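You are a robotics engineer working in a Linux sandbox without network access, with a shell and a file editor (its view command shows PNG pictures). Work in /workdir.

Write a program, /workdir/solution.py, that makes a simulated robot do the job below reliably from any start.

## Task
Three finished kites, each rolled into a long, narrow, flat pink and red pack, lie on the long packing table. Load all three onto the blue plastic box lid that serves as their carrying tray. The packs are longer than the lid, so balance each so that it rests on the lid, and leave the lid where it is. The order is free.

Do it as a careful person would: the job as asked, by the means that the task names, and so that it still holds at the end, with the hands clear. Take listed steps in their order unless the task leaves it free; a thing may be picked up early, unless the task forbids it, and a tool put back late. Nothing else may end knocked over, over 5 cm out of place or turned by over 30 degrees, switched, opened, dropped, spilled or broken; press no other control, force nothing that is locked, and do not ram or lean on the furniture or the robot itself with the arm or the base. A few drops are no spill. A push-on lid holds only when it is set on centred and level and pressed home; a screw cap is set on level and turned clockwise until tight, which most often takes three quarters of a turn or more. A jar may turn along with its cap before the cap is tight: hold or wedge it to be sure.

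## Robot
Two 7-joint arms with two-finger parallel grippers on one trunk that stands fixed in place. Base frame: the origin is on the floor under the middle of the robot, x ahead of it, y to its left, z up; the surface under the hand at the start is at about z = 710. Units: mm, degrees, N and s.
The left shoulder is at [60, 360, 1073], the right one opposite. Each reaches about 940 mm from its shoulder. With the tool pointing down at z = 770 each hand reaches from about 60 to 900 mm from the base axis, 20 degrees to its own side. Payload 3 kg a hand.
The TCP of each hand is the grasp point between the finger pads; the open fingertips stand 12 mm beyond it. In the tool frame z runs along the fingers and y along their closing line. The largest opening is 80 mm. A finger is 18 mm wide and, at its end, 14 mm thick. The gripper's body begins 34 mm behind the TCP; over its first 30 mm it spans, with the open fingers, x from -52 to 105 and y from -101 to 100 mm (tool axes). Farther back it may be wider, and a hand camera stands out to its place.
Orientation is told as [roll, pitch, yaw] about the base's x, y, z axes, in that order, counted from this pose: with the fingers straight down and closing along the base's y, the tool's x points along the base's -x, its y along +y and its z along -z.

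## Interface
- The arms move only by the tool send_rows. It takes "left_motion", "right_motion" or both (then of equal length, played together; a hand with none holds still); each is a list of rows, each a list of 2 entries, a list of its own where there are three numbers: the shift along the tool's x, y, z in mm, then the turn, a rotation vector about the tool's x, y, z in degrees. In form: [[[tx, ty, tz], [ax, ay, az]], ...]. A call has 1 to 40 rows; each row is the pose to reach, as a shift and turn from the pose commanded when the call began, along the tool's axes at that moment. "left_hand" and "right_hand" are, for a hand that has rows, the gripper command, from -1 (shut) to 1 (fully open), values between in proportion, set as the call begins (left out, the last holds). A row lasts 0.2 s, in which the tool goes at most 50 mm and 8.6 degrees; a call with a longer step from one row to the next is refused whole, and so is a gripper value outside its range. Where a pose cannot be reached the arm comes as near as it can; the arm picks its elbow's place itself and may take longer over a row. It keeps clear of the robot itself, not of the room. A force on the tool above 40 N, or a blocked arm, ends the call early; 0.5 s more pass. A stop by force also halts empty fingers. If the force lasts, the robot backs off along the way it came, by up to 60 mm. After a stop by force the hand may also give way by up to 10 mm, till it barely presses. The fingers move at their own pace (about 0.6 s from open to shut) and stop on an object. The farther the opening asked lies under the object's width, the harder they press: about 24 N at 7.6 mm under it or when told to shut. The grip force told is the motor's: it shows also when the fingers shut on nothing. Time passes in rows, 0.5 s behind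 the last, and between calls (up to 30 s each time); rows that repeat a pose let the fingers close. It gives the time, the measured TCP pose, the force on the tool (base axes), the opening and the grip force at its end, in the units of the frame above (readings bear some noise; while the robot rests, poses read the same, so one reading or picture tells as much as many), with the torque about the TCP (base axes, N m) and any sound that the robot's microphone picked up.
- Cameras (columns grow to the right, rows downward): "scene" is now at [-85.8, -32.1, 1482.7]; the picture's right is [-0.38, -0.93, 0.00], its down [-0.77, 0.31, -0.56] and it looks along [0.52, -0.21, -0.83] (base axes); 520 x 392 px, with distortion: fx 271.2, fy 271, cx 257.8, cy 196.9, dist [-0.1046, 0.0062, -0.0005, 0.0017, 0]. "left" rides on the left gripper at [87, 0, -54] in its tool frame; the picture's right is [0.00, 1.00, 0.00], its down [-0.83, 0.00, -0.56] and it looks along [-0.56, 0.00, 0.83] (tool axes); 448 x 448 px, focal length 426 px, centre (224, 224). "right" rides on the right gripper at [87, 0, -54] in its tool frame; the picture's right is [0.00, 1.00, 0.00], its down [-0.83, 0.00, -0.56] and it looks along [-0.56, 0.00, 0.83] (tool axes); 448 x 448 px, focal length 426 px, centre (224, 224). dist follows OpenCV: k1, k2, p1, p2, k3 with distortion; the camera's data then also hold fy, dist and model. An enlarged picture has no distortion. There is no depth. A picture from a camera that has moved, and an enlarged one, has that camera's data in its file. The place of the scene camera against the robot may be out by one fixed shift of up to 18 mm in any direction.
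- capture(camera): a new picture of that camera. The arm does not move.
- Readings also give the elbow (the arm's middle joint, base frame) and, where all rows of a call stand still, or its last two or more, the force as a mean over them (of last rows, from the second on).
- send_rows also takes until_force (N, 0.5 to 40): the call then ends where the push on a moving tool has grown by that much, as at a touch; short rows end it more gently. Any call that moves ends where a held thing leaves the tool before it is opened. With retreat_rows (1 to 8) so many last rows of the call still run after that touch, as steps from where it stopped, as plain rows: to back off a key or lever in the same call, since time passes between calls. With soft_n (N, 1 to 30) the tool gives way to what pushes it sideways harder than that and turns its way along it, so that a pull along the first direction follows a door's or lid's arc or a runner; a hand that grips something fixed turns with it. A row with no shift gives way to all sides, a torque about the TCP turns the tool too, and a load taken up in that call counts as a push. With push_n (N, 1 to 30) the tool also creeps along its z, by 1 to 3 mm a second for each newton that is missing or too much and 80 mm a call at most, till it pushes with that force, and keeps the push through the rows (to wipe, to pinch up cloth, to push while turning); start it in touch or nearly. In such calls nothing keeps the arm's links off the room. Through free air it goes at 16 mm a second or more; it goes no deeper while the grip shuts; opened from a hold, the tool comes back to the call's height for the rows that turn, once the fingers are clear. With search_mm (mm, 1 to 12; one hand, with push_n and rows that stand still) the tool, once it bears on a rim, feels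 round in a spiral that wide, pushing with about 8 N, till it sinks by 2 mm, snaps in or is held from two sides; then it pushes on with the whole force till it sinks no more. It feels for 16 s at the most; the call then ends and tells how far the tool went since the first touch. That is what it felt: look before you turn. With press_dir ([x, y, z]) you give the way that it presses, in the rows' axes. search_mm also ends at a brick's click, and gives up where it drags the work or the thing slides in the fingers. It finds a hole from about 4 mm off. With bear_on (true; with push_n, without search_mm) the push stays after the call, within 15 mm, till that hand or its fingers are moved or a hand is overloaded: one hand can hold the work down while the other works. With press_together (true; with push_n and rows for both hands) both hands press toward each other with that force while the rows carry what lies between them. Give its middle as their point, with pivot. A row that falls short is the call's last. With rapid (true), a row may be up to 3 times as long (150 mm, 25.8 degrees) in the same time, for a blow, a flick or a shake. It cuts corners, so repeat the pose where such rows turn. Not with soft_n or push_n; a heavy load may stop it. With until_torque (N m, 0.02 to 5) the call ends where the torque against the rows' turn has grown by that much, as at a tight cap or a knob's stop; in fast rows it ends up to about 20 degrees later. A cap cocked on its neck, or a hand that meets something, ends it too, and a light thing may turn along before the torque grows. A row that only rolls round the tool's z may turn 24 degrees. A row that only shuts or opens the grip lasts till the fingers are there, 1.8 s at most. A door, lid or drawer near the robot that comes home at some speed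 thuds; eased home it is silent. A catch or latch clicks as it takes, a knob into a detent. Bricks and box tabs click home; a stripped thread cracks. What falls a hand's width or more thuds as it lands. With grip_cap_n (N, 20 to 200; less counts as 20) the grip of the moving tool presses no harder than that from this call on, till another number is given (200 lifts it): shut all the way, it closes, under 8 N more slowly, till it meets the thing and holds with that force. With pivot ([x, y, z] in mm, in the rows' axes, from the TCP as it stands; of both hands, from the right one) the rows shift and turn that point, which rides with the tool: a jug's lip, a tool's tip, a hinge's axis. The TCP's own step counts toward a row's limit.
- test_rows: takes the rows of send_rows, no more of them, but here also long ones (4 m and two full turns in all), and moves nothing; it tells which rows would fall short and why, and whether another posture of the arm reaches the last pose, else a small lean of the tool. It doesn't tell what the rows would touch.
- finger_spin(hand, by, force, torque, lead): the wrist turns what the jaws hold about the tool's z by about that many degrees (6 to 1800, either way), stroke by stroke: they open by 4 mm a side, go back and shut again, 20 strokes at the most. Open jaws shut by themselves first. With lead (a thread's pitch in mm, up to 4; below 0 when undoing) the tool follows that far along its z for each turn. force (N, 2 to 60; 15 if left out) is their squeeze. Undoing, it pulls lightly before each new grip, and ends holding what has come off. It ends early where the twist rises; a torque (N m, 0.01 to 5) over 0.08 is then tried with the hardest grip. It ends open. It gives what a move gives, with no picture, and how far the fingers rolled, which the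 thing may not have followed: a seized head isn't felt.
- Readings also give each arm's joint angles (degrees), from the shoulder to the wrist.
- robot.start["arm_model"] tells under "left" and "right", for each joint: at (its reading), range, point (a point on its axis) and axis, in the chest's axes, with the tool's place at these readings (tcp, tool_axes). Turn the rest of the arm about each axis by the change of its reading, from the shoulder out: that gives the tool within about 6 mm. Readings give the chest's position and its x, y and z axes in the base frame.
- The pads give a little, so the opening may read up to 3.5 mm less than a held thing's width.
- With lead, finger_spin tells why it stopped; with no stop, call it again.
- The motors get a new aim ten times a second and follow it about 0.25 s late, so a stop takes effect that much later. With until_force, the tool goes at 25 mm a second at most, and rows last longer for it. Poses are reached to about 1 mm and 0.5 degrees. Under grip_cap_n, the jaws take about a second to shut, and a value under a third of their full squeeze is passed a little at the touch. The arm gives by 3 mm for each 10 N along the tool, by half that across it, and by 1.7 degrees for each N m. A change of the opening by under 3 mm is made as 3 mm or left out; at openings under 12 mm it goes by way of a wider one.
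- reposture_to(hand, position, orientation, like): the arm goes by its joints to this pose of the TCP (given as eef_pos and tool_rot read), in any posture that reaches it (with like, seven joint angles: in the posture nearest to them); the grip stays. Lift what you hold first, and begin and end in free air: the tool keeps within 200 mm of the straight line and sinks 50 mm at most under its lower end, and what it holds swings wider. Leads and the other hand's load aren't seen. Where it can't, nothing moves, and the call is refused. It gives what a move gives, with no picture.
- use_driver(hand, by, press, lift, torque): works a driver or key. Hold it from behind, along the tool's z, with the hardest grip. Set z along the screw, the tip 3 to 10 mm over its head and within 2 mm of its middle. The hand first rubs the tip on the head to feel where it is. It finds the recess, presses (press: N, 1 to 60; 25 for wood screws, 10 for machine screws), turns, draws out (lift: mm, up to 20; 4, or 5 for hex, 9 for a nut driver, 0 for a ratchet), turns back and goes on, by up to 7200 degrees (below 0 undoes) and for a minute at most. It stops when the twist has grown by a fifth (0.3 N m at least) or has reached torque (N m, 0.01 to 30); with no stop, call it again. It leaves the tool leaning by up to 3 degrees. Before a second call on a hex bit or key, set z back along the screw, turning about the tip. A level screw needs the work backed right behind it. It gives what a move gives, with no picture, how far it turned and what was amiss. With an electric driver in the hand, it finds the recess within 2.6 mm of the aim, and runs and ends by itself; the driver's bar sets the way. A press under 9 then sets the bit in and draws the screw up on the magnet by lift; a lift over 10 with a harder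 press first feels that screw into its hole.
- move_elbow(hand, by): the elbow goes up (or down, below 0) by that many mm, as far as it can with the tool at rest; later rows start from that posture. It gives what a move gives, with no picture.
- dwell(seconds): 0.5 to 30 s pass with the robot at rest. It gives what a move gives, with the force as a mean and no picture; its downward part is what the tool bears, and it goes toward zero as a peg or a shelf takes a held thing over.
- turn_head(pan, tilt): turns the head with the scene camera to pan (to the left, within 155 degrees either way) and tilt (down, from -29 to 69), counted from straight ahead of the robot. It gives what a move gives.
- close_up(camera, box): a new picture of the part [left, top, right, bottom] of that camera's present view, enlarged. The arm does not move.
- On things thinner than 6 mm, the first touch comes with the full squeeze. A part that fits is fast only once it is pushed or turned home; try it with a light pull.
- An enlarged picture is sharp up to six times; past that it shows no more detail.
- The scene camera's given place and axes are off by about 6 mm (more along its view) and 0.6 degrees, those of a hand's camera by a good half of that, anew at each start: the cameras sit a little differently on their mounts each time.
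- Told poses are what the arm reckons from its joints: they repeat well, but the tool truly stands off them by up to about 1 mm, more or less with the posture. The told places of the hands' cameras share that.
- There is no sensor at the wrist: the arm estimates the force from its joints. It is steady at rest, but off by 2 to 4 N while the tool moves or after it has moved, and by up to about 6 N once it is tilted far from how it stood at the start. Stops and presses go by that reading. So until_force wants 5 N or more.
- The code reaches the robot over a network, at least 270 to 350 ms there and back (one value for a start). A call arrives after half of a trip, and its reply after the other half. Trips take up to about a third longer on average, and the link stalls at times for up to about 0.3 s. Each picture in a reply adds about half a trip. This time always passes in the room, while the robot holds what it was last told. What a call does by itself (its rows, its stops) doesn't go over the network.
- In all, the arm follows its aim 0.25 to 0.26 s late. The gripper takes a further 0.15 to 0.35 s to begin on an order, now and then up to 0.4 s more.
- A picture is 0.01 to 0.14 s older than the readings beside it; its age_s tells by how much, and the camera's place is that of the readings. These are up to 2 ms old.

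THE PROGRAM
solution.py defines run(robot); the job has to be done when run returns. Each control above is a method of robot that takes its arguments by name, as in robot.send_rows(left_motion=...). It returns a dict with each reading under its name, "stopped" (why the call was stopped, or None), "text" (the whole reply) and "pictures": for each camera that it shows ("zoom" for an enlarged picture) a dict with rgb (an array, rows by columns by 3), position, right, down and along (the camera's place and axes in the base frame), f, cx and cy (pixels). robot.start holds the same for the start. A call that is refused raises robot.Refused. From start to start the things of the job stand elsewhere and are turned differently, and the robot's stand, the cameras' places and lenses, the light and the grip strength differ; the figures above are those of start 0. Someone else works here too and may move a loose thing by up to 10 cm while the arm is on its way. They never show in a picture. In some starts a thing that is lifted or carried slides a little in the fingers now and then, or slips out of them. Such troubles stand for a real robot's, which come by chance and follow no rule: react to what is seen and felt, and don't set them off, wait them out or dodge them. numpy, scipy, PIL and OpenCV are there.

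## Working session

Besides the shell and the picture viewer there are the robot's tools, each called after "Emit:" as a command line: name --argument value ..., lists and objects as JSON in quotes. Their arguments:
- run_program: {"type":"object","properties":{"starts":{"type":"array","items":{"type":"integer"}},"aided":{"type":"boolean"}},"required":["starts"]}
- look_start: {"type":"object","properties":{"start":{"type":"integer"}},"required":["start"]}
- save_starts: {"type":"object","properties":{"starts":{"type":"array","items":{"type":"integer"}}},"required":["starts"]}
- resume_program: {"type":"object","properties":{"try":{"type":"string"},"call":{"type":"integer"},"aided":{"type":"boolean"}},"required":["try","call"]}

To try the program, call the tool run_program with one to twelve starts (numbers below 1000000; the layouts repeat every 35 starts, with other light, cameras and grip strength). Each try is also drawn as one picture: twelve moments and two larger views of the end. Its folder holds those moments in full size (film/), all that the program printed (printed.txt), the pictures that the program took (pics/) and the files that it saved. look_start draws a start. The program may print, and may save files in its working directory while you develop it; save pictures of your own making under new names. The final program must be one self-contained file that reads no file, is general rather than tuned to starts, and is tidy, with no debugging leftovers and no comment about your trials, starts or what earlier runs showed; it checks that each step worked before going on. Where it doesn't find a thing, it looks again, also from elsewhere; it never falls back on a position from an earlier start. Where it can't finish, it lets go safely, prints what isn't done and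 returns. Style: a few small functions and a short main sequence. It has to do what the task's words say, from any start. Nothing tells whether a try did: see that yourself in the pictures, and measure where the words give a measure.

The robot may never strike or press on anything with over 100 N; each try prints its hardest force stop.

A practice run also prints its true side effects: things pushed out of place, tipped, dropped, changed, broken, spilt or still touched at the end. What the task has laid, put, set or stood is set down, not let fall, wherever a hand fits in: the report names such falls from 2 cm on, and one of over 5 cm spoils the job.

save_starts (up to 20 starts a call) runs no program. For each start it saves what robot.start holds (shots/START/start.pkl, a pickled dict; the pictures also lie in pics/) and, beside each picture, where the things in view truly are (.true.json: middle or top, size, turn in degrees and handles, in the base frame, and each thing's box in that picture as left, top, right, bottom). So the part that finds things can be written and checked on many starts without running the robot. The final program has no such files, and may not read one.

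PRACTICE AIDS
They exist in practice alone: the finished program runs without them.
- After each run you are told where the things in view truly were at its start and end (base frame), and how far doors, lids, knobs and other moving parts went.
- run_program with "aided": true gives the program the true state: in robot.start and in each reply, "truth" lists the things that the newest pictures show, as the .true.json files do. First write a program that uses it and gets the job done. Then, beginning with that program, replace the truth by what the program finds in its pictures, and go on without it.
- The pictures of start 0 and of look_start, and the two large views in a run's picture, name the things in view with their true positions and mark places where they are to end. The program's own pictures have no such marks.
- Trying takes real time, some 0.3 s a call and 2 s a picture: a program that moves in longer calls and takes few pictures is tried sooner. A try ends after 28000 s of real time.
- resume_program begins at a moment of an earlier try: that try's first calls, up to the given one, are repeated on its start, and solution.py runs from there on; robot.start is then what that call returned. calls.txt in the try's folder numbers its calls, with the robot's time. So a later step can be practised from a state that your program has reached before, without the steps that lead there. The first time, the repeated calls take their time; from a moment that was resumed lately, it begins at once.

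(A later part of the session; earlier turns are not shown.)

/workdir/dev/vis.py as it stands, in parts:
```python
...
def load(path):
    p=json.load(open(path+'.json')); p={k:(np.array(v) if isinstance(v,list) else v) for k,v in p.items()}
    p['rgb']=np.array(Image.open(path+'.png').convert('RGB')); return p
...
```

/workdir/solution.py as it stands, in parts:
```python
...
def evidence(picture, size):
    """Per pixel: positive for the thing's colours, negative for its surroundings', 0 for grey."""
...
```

```bash
cd /workdir && awk '/^plan/{n++} n>=1 && n<=3' runs/007_start2/log.txt | cut -c1-250
```

```text
plan ([885.6 -367.7 32.4] [841.7 -298.4 32.4] [797.8 -229.1 32.4]) (80.00 right [791.0 28.0 2.7] -80.00 [885.6 -367.7 32.4])
 #13 29.90 right 27 [710.6 25.2 800.4] [0.1 0.0 2.6] w 80.10 0.10 F [-0.1 0.0 0.8] elb [352.1 -245.2 1163.0] 
 #14 capture {'camera': 'scene'}
   TRUE p[789.0 20.0 714.0 2.0]710-718 b[830.0 -304.0 722.0 33.0]710-733 p[695.0 144.0 714.0 0.0]710-718 p[703.0 221.0 714.0 0.0]710-718
fit 690.00 [784.0 27.6 2.7] 0.62
 #15 capture {'camera': 'right'}
   TRUE p[789.0 20.0 714.0 2.0]710-718 b[830.0 -304.0 722.0 33.0]710-733 p[695.0 144.0 714.0 0.0]710-718 p[703.0 221.0 714.0 0.0]710-718
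fit 690.00 [711.4 16.1 2.7] 0.41
hover [711.4 16.1 2.7]
gaps 100.00 79.44
 #16 33.50 right 7 [711.4 16.0 739.9] [0.1 0.0 2.6] w 80.10 0.10 F [-0.1 -0.4 -0.3] elb [359.0 -241.1 1127.9] 
 #17 37.90 right 18 [711.7 16.3 722.5] [0.0 0.0 3.1] w 80.10 0.00 F [-0.5 0.9 0.6] elb [360.1 -239.0 1114.9] stopped in row 17 (right hand): TOUCH
 #18 40.20 right 5 [711.7 16.3 722.5] [0.0 0.0 3.1] w 47.40 32.10 F [-0.1 1.0 0.6] elb [360.0 -238.0 1114.9] 
 #19 42.30 right 6 [711.4 16.4 767.1] [0.0 0.0 2.6] w 47.40 32.80 F [-0.3 0.8 -1.7] elb [355.9 -244.1 1147.0] 
 #20 46.70 right 24 [807.5 -368.8 767.6] [0.2 0.1 29.6] w 22.80 0.20 F [0.9 1.6 -0.3] elb [371.9 -417.1 1150.9] stopped in row 19 (right hand): the held thing left the tool
 #21 48.60 right 5 [807.4 -368.6 767.4] [0.2 0.1 29.6] w 60.00 0.00 F [-0.4 0.1 0.5] elb [371.9 -417.1 1150.9] 
 #22 51.10 right 8 [806.9 -368.0 880.5] [-0.1 -0.2 29.6] w 60.00 0.00 F [-0.7 -0.5 -0.1] elb [349.2 -417.0 1214.0] 
 #23 54.60 right 0 [379.9 -539.7 1169.9] [0.0 -0.1 -0.1] w 60.00 0.10 F [0.7 1.4 0.5] elb [-37.9 -300.9 1379.0] 
 #24 capture {'camera': 'scene'}
   TRUE p[866.0 -299.0 737.0 27.0]733-741 b[830.0 -304.0 722.0 33.0]710-733 p[695.0 144.0 714.0 0.0]710-718 p[703.0 221.0 714.0 0.0]710-718
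fit 400.00 [840.6 -298.2 32.3] 0.80
fit 690.00 [693.1 152.3 1.0] 1.19
fit 690.00 [702.8 227.5 0.5] 1.05
fit 690.00 [884.3 -306.2 27.5] 0.88
fit 690.00 [871.4 -291.1 27.5] 0.94
survey [840.6 -298.2 32.3] ([693.1 152.3 1.0] [702.8 227.5 0.5] [871.4 -291.1 27.5])
plan ([901.3 -356.9 32.3] [857.5 -287.6 32.3] [813.7 -218.2 32.3]) (120.00 right [693.1 152.3 1.0] -120.00 [901.3 -356.9 32.3])
 #25 63.10 right 29 [571.2 149.9 799.8] [-0.1 -0.1 1.0] w 80.10 0.00 F [0.1 0.4 0.8] elb [324.1 -206.9 1191.0] 
 #26 capture {'camera': 'scene'}
   TRUE p[866.0 -299.0 737.0 27.0]733-741 b[830.0 -304.0 722.0 33.0]710-733 p[695.0 144.0 714.0 0.0]710-718 p[703.0 221.0 714.0 0.0]710-718
fit 690.00 [688.1 150.2 0.5] 0.60
 #27 capture {'camera': 'right'}
   TRUE p[866.0 -299.0 737.0 27.0]733-741 b[830.0 -304.0 722.0 33.0]710-733 p[695.0 144.0 714.0 0.0]710-718 p[703.0 221.0 714.0 0.0]710-718
fit 690.00 [573.3 143.2 1.0] 0.39
hover [573.3 143.2 1.0]
gaps 100.00 28.04
 #28 66.70 right 7 [572.9 143.6 739.9] [0.1 0.4 1.0] w 62.10 0.00 F [0.7 1.1 0.1] elb [332.0 -199.1 1155.9] 
 #29 71.20 right 18 [574.0 143.8 722.5] [0.0 -0.1 1.0] w 62.10 0.10 F [-0.9 1.4 0.4] elb [333.1 -195.1 1144.9] stopped in row 18 (right hand): TOUCH
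 #30 73.10 right 5 [573.5 143.5 722.5] [0.0 -0.1 1.0] w 47.10 31.90 F [0.3 1.3 -0.1] elb [333.1 -195.1 1144.9] 
 #31 75.20 right 6 [573.1 143.0 767.5] [0.0 -0.1 1.0] w 47.10 32.40 F [0.3 -0.2 0.0] elb [327.1 -203.0 1176.0] 
 #32 82.70 right 33 [800.7 -420.7 766.8] [0.1 0.0 32.4] w 46.80 30.80 F [0.0 0.7 0.3] elb [363.0 -454.9 1149.0] 
 #33 capture {'camera': 'scene'}
   TRUE p[860.0 -285.0 738.0 21.0]733-743 b[830.0 -304.0 722.0 33.0]710-733 p[904.0 -355.0 752.0 32.0]741-764 p[703.0 221.0 714.0 0.0]710-718
fit 400.00 [835.0 -291.2 32.3] 0.59
fit 690.00 [900.1 -348.1 34.4] 0.84
held [900.1 -348.1 34.4] -123.07 [835.0 -291.2 32.3]
 #34 88.00 right 39 [801.4 -420.6 751.5] [0.0 0.2 32.3] w 46.80 30.70 F [0.1 0.3 0.9] elb [365.9 -451.9 1138.0] stopped in row 17 (right hand): TOUCH
 #35 89.80 right 27 [801.3 -420.5 751.5] [0.0 0.2 32.3] w 46.80 31.10 F [-0.3 0.5 1.7] elb [366.0 -451.9 1139.0] stopped in row 5 (right hand): TOUCH
 #36 91.70 right 5 [799.8 -420.7 750.8] [0.1 -0.4 32.3] w 60.00 0.10 F [0.1 0.8 0.6] elb [364.8 -454.1 1141.1] 
 #37 94.40 right 9 [799.4 -420.8 879.8] [-0.2 -0.1 32.3] w 60.00 0.00 F [-0.3 1.0 0.0] elb [340.0 -450.9 1213.1] 
 #38 98.00 right 0 [379.2 -539.8 1170.1] [0.0 -0.2 -0.1] w 60.00 0.00 F [0.4 0.6 -0.4] elb [-39.1 -302.0 1379.0] 
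 #39 capture {'camera': 'scene'}
   TRUE p[860.0 -284.0 737.0 21.0]733-742 b[830.0 -304.0 722.0 33.0]710-733 p[903.0 -355.0 742.0 32.0]732-752 p[703.0 221.0 714.0 0.0]710-718
fit 400.00 [839.8 -298.8 31.1] 0.56
fit 690.00 [702.0 227.0 0.4] 1.06
fit 690.00 [969.2 -349.7 32.6] 0.87
fit 690.00 [928.7 -343.9 32.3] 0.89
fit 690.00 [876.5 -288.3 22.3] 0.86
fit 690.00 [858.9 -277.6 22.2] 0.87
survey [839.8 -298.8 31.1] ([702.0 227.0 0.4] [928.7 -343.9 32.3] [858.9 -277.6 22.2])
plan ([890.7 -363.9 31.1] [848.3 -293.6 31.1] [806.0 -223.4 31.1]) (50.00 right [858.9 -277.6 22.2] -50.00 [848.3 -293.6 31.1])
 #40 106.00 right 22 [811.5 -296.0 798.3] [-0.1 0.1 22.3] w 79.80 0.20 F [-0.3 0.9 -0.4] elb [372.0 -361.0 1170.0] 
 #41 capture {'camera': 'scene'}
   TRUE p[860.0 -284.0 737.0 21.0]733-742 b[830.0 -304.0 722.0 33.0]710-733 p[903.0 -355.0 742.0 32.0]732-752 p[703.0 221.0 714.0 0.0]710-718
fit 690.00 [858.9 -277.6 22.2] 0.75
 #42 capture {'camera': 'right'}
   TRUE p[860.0 -284.0 737.0 21.0]733-742 b[830.0 -304.0 722.0 33.0]710-733 p[903.0 -355.0 742.0 32.0]732-752 p[703.0 221.0 714.0 0.0]710-718
fit 690.00 [814.9 -302.0 22.2] 0.28
hover [814.9 -302.0 22.2]
gaps 54.59 100.00
 #43 109.20 right 5 [814.5 -302.2 763.1] [-0.1 0.1 22.3] w 79.80 0.00 F [1.3 0.7 0.6] elb [379.0 -361.1 1144.1] 
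 #44 113.60 right 18 [815.7 -301.3 742.0] [0.1 -0.2 22.2] w 79.80 0.20 F [-0.5 1.1 3.6] elb [382.1 -359.9 1128.0] 
 #45 116.00 right 5 [815.5 -301.5 741.9] [-0.1 0.0 22.0] w 47.40 32.00 F [1.0 0.3 3.2] elb [382.1 -359.9 1128.0] 
 #46 117.80 right 4 [814.3 -302.6 761.9] [0.6 0.3 22.1] w 47.40 32.00 F [1.0 0.9 -0.4] elb [379.1 -361.8 1142.1] 
 #47 119.60 right 5 [806.1 -318.6 764.5] [-0.3 0.1 31.4] w 47.40 31.90 F [0.3 0.3 0.3] elb [375.0 -372.9 1157.1] 
 #48 capture {'camera': 'scene'}
   TRUE p[846.0 -294.0 760.0 30.0]755-764 b[830.0 -303.0 722.0 33.0]710-733 p[893.0 -345.0 753.0 37.0]729-776 p[703.0 221.0 714.0 0.0]710-718
fit 400.00 [836.7 -291.1 34.9] 0.55
fit 690.00 [847.0 -287.8 31.6] 0.74
held [847.0 -287.8 31.6] -51.01 [836.7 -291.1 34.9]
 #49 125.60 right 37 [806.5 -319.1 741.9] [0.0 -0.1 31.4] w 47.10 32.00 F [0.2 0.5 0.5] elb [378.8 -376.0 1139.9] stopped in row 21 (right hand): TOUCH
 #50 127.50 right 5 [806.6 -319.2 741.9] [0.0 -0.1 31.4] w 60.30 0.00 F [0.3 0.2 -0.6] elb [378.8 -376.0 1139.9] 
 #51 130.20 right 9 [806.4 -319.2 880.0] [0.0 -0.2 31.4] w 60.30 0.00 F [0.0 0.7 -0.4] elb [352.0 -377.8 1219.1] 
 #52 133.80 right 0 [379.2 -539.9 1170.2] [-0.2 -0.1 0.2] w 60.30 0.10 F [-0.3 0.9 0.0] elb [-39.0 -302.1 1379.0] 
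 #53 capture {'camera': 'scene'}
   TRUE p[847.0 -295.0 737.0 31.0]733-742 b[831.0 -304.0 722.0 33.0]710-733 p[895.0 -345.0 741.0 35.0]732-751 p[703.0 221.0 714.0 0.0]710-718
fit 400.00 [839.8 -298.8 31.9] 0.54
fit 690.00 [701.8 227.4 0.5] 1.05
fit 690.00 [963.6 -338.9 35.4] 0.85
fit 690.00 [923.4 -335.4 35.4] 0.86
fit 690.00 [863.2 -301.4 31.6] 0.82
fit 690.00 [848.7 -286.3 31.4] 0.85
survey [839.8 -298.8 31.9] ([701.8 227.4 0.5] [923.4 -335.4 35.4] [848.7 -286.3 31.4])
```

```bash
cd /workdir && cat dev/vis.py; ls runs/007_start0/pics | head -40; ls runs/007_start5/pics | tail -12; awk '/^plan/{n++} n>=1 && n<=5' runs/007_start3/log.txt | grep -E "TRUE|held|left the|^plan" | cut -c1-220
```

```text
import numpy as np, cv2, json, pickle
from PIL import Image
def load(path):
    p=json.load(open(path+'.json')); p={k:(np.array(v) if isinstance(v,list) else v) for k,v in p.items()}
    p['rgb']=np.array(Image.open(path+'.png').convert('RGB')); return p
def project(pic,P):
    d=P-pic['position']; z=d@pic['along']; zz=np.maximum(z,1)
    x=d@pic['right']/zz; y=d@pic['down']/zz
    ok=z>1
    if 'dist' in pic:
        k1,k2,p1,p2,k3=pic['dist']; r=x*x+y*y; ok&=r<2.2; g=1+k1*r+k2*r*r+k3*r**3
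        x,y=x*g+2*p1*x*y+p2*(r+2*x*x), y*g+p1*(r+2*y*y)+2*p2*x*y
    return pic['f']*x+pic['cx'], pic.get('fy',pic['f'])*y+pic['cy'], ok
def top(pic,z,x0=-200,x1=1300,y0=-900,y1=600,s=2):
    X,Y=np.meshgrid(np.arange(x1,x0,-s),np.arange(y1,y0,-s),indexing='ij')
    u,v,ok=project(pic,np.dstack([X,Y,np.full(X.shape,z)]).astype(float))
    u[~ok]=-9
    return cv2.remap(pic['rgb'],(u-.5).astype('f4'),(v-.5).astype('f4'),cv2.INTER_LINEAR)
000_left.json
000_left.png
000_right.json
000_right.png
000_scene.json
000_scene.png
005_scene.json
005_scene.png
009_right.json
009_right.png
010_left.json
010_left.png
011_scene.json
011_scene.png
014_scene.json
014_scene.png
017_scene.json
017_scene.png
018_right.json
018_right.png
026_scene.json
026_scene.png
033_scene.json
033_scene.png
036_scene.json
036_scene.png
037_right.json
037_right.png
045_scene.json
045_scene.png
052_scene.json
052_scene.png
055_scene.json
055_scene.png
056_left.json
056_left.png
064_scene.json
064_scene.png
071_scene.json
071_scene.png
055_scene.json
055_scene.png
056_left.json
056_left.png
064_scene.json
064_scene.png
070_scene.json
070_scene.png
072_scene.json
072_scene.png
074_scene.json
074_scene.png
plan ([886.8 -293.0 -5.5] [894.6 -211.4 -5.5] [902.5 -129.8 -5.5]) (80.00 right [647.0 23.0 0.0] -80.00 [886.8 -293.0 -5.5])
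   TRUE p[650.0 20.0 714.0 0.0]710-718 b[887.0 -211.0 722.0 -6.0]710-733 p[650.0 120.0 714.0 0.0]710-718 p[653.0 221.0 714.0 0.0]710-718
   TRUE p[650.0 20.0 714.0 0.0]710-718 b[887.0 -211.0 722.0 -6.0]710-733 p[650.0 120.0 714.0 0.0]710-718 p[653.0 221.0 714.0 0.0]710-718
   TRUE p[889.0 -293.0 754.0 -5.0]734-773 b[888.0 -211.0 722.0 -6.0]710-733 p[650.0 120.0 714.0 0.0]710-718 p[653.0 221.0 714.0 0.0]710-718
held [864.2 -284.5 -4.5] -57.02 [894.8 -209.4 -5.5]
   TRUE p[912.0 -295.0 754.0 -5.0]735-774 b[888.0 -211.0 722.0 -6.0]710-733 p[650.0 120.0 714.0 0.0]710-718 p[653.0 221.0 714.0 0.0]710-718
held [876.6 -286.8 -4.4] -47.01 [893.8 -209.3 -5.5]
   TRUE p[912.0 -295.0 737.0 -5.0]733-741 b[888.0 -211.0 722.0 -6.0]710-733 p[650.0 120.0 714.0 0.0]710-718 p[653.0 221.0 714.0 0.0]710-718
plan ([897.3 -293.7 -6.0] [905.9 -212.1 -6.0] [914.4 -130.6 -6.0]) (110.00 right [648.0 123.0 0.0] -110.00 [905.9 -212.1 -6.0])
   TRUE p[912.0 -295.0 737.0 -5.0]733-741 b[888.0 -211.0 722.0 -6.0]710-733 p[650.0 120.0 714.0 0.0]710-718 p[653.0 221.0 714.0 0.0]710-718
   TRUE p[912.0 -295.0 737.0 -5.0]733-741 b[888.0 -211.0 722.0 -6.0]710-733 p[650.0 120.0 714.0 0.0]710-718 p[653.0 221.0 714.0 0.0]710-718
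 #36 85.00 right 23 [652.0 -21.3 767.5] [-0.3 0.2 -2.5] w 37.00 0.00 F [-0.7 -1.7 0.7] elb [349.8 -289.8 1206.0] stopped in row 11 (right hand): the held thing left the tool
   TRUE p[912.0 -295.0 737.0 -5.0]733-741 b[888.0 -211.0 722.0 -6.0]710-733 p[735.0 12.0 714.0 -2.0]710-718 p[653.0 221.0 714.0 0.0]710-718
plan ([896.3 -293.6 -6.0] [904.9 -212.0 -6.0] [913.4 -130.5 -6.0]) (110.00 right [733.0 14.3 -1.8] -110.00 [904.9 -212.0 -6.0])
   TRUE p[912.0 -295.0 737.0 -5.0]733-741 b[888.0 -211.0 722.0 -6.0]710-733 p[735.0 12.0 714.0 -2.0]710-718 p[653.0 221.0 714.0 0.0]710-718
   TRUE p[912.0 -295.0 737.0 -5.0]733-741 b[888.0 -211.0 722.0 -6.0]710-733 p[735.0 12.0 714.0 -2.0]710-718 p[653.0 221.0 714.0 0.0]710-718
   TRUE p[912.0 -295.0 737.0 -5.0]733-741 b[888.0 -211.0 722.0 -6.0]710-733 p[905.0 -213.0 760.0 -6.0]755-766 p[653.0 221.0 714.0 0.0]710-718
held [897.3 -209.1 -6.5] -102.99 [892.0 -209.7 -6.0]
   TRUE p[912.0 -295.0 737.0 -5.0]733-741 b[888.0 -211.0 722.0 -6.0]710-733 p[906.0 -213.0 737.0 -6.0]733-741 p[653.0 221.0 714.0 0.0]710-718
plan ([897.3 -293.7 -6.0] [905.9 -212.1 -6.0] [914.4 -130.6 -6.0]) (140.00 right [650.0 223.0 -0.2] -140.00 [914.4 -130.6 -6.0])
   TRUE p[912.0 -295.0 737.0 -5.0]733-741 b[888.0 -211.0 722.0 -6.0]710-733 p[906.0 -213.0 737.0 -6.0]733-741 p[653.0 221.0 714.0 0.0]710-718
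   TRUE p[912.0 -295.0 737.0 -5.0]733-741 b[888.0 -211.0 722.0 -6.0]710-733 p[906.0 -213.0 737.0 -6.0]733-741 p[653.0 221.0 714.0 0.0]710-718
 #61 152.20 right 6 [510.3 220.9 767.8] [0.3 0.4 -0.2] w 37.00 0.10 F [-0.8 -2.1 -2.0] elb [311.0 -166.9 1155.2] stopped in row 6 (right hand): the held thing left the tool
   TRUE p[912.0 -295.0 737.0 -5.0]733-741 b[888.0 -211.0 722.0 -6.0]710-733 p[906.0 -213.0 737.0 -6.0]733-741 p[652.0 219.0 714.0 0.0]710-718
plan ([897.3 -293.7 -6.0] [905.9 -212.1 -6.0] [914.4 -130.6 -6.0]) (140.00 right [649.0 222.0 -0.2] -140.00 [914.4 -130.6 -6.0])
   TRUE p[912.0 -295.0 737.0 -5.0]733-741 b[888.0 -211.0 722.0 -6.0]710-733 p[906.0 -213.0 737.0 -6.0]733-741 p[652.0 219.0 714.0 0.0]710-718
   TRUE p[912.0 -295.0 737.0 -5.0]733-741 b[888.0 -211.0 722.0 -6.0]710-733 p[906.0 -213.0 737.0 -6.0]733-741 p[652.0 219.0 714.0 0.0]710-718
   TRUE p[912.0 -295.0 737.0 -5.0]733-741 b[888.0 -211.0 722.0 -6.0]710-733 p[906.0 -213.0 737.0 -6.0]733-741 p[918.0 -130.0 761.0 -6.0]753-769
held [909.9 -136.8 -7.4] -135.99 None
   TRUE p[912.0 -295.0 737.0 -5.0]733-741 b[888.0 -211.0 722.0 -6.0]710-733 p[906.0 -213.0 737.0 -6.0]733-741 p[917.0 -130.0 737.0 -6.0]733-741
```

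```bash
cd /workdir && cat > dev/t4.py <<'E'
import sys; sys.path.insert(0,'/workdir'); sys.path.insert(0,'/workdir/dev')
import solution as S, vis, numpy as np, cv2
from PIL import Image
def show(paths,out):
    rows=[]
    for path,size in paths:
        p=vis.load(path); e=S.evidence(p,size)
        ev=np.uint8(np.dstack([e>0,e==0,e<0])*np.array([255,90,255]))
        rows.append(np.hstack([p['rgb'],ev]))
    im=np.vstack(rows); Image.fromarray(cv2.resize(im,None,fx=1.5,fy=1.5)).save(out)
if __name__=='__main__':
    show([('runs/007_start0/pics/071_scene',S.PACK),('runs/007_start5/pics/070_scene',S.LID)],'dev/o.png')
E
python3 dev/t4.py
```

```text
(no output)
```

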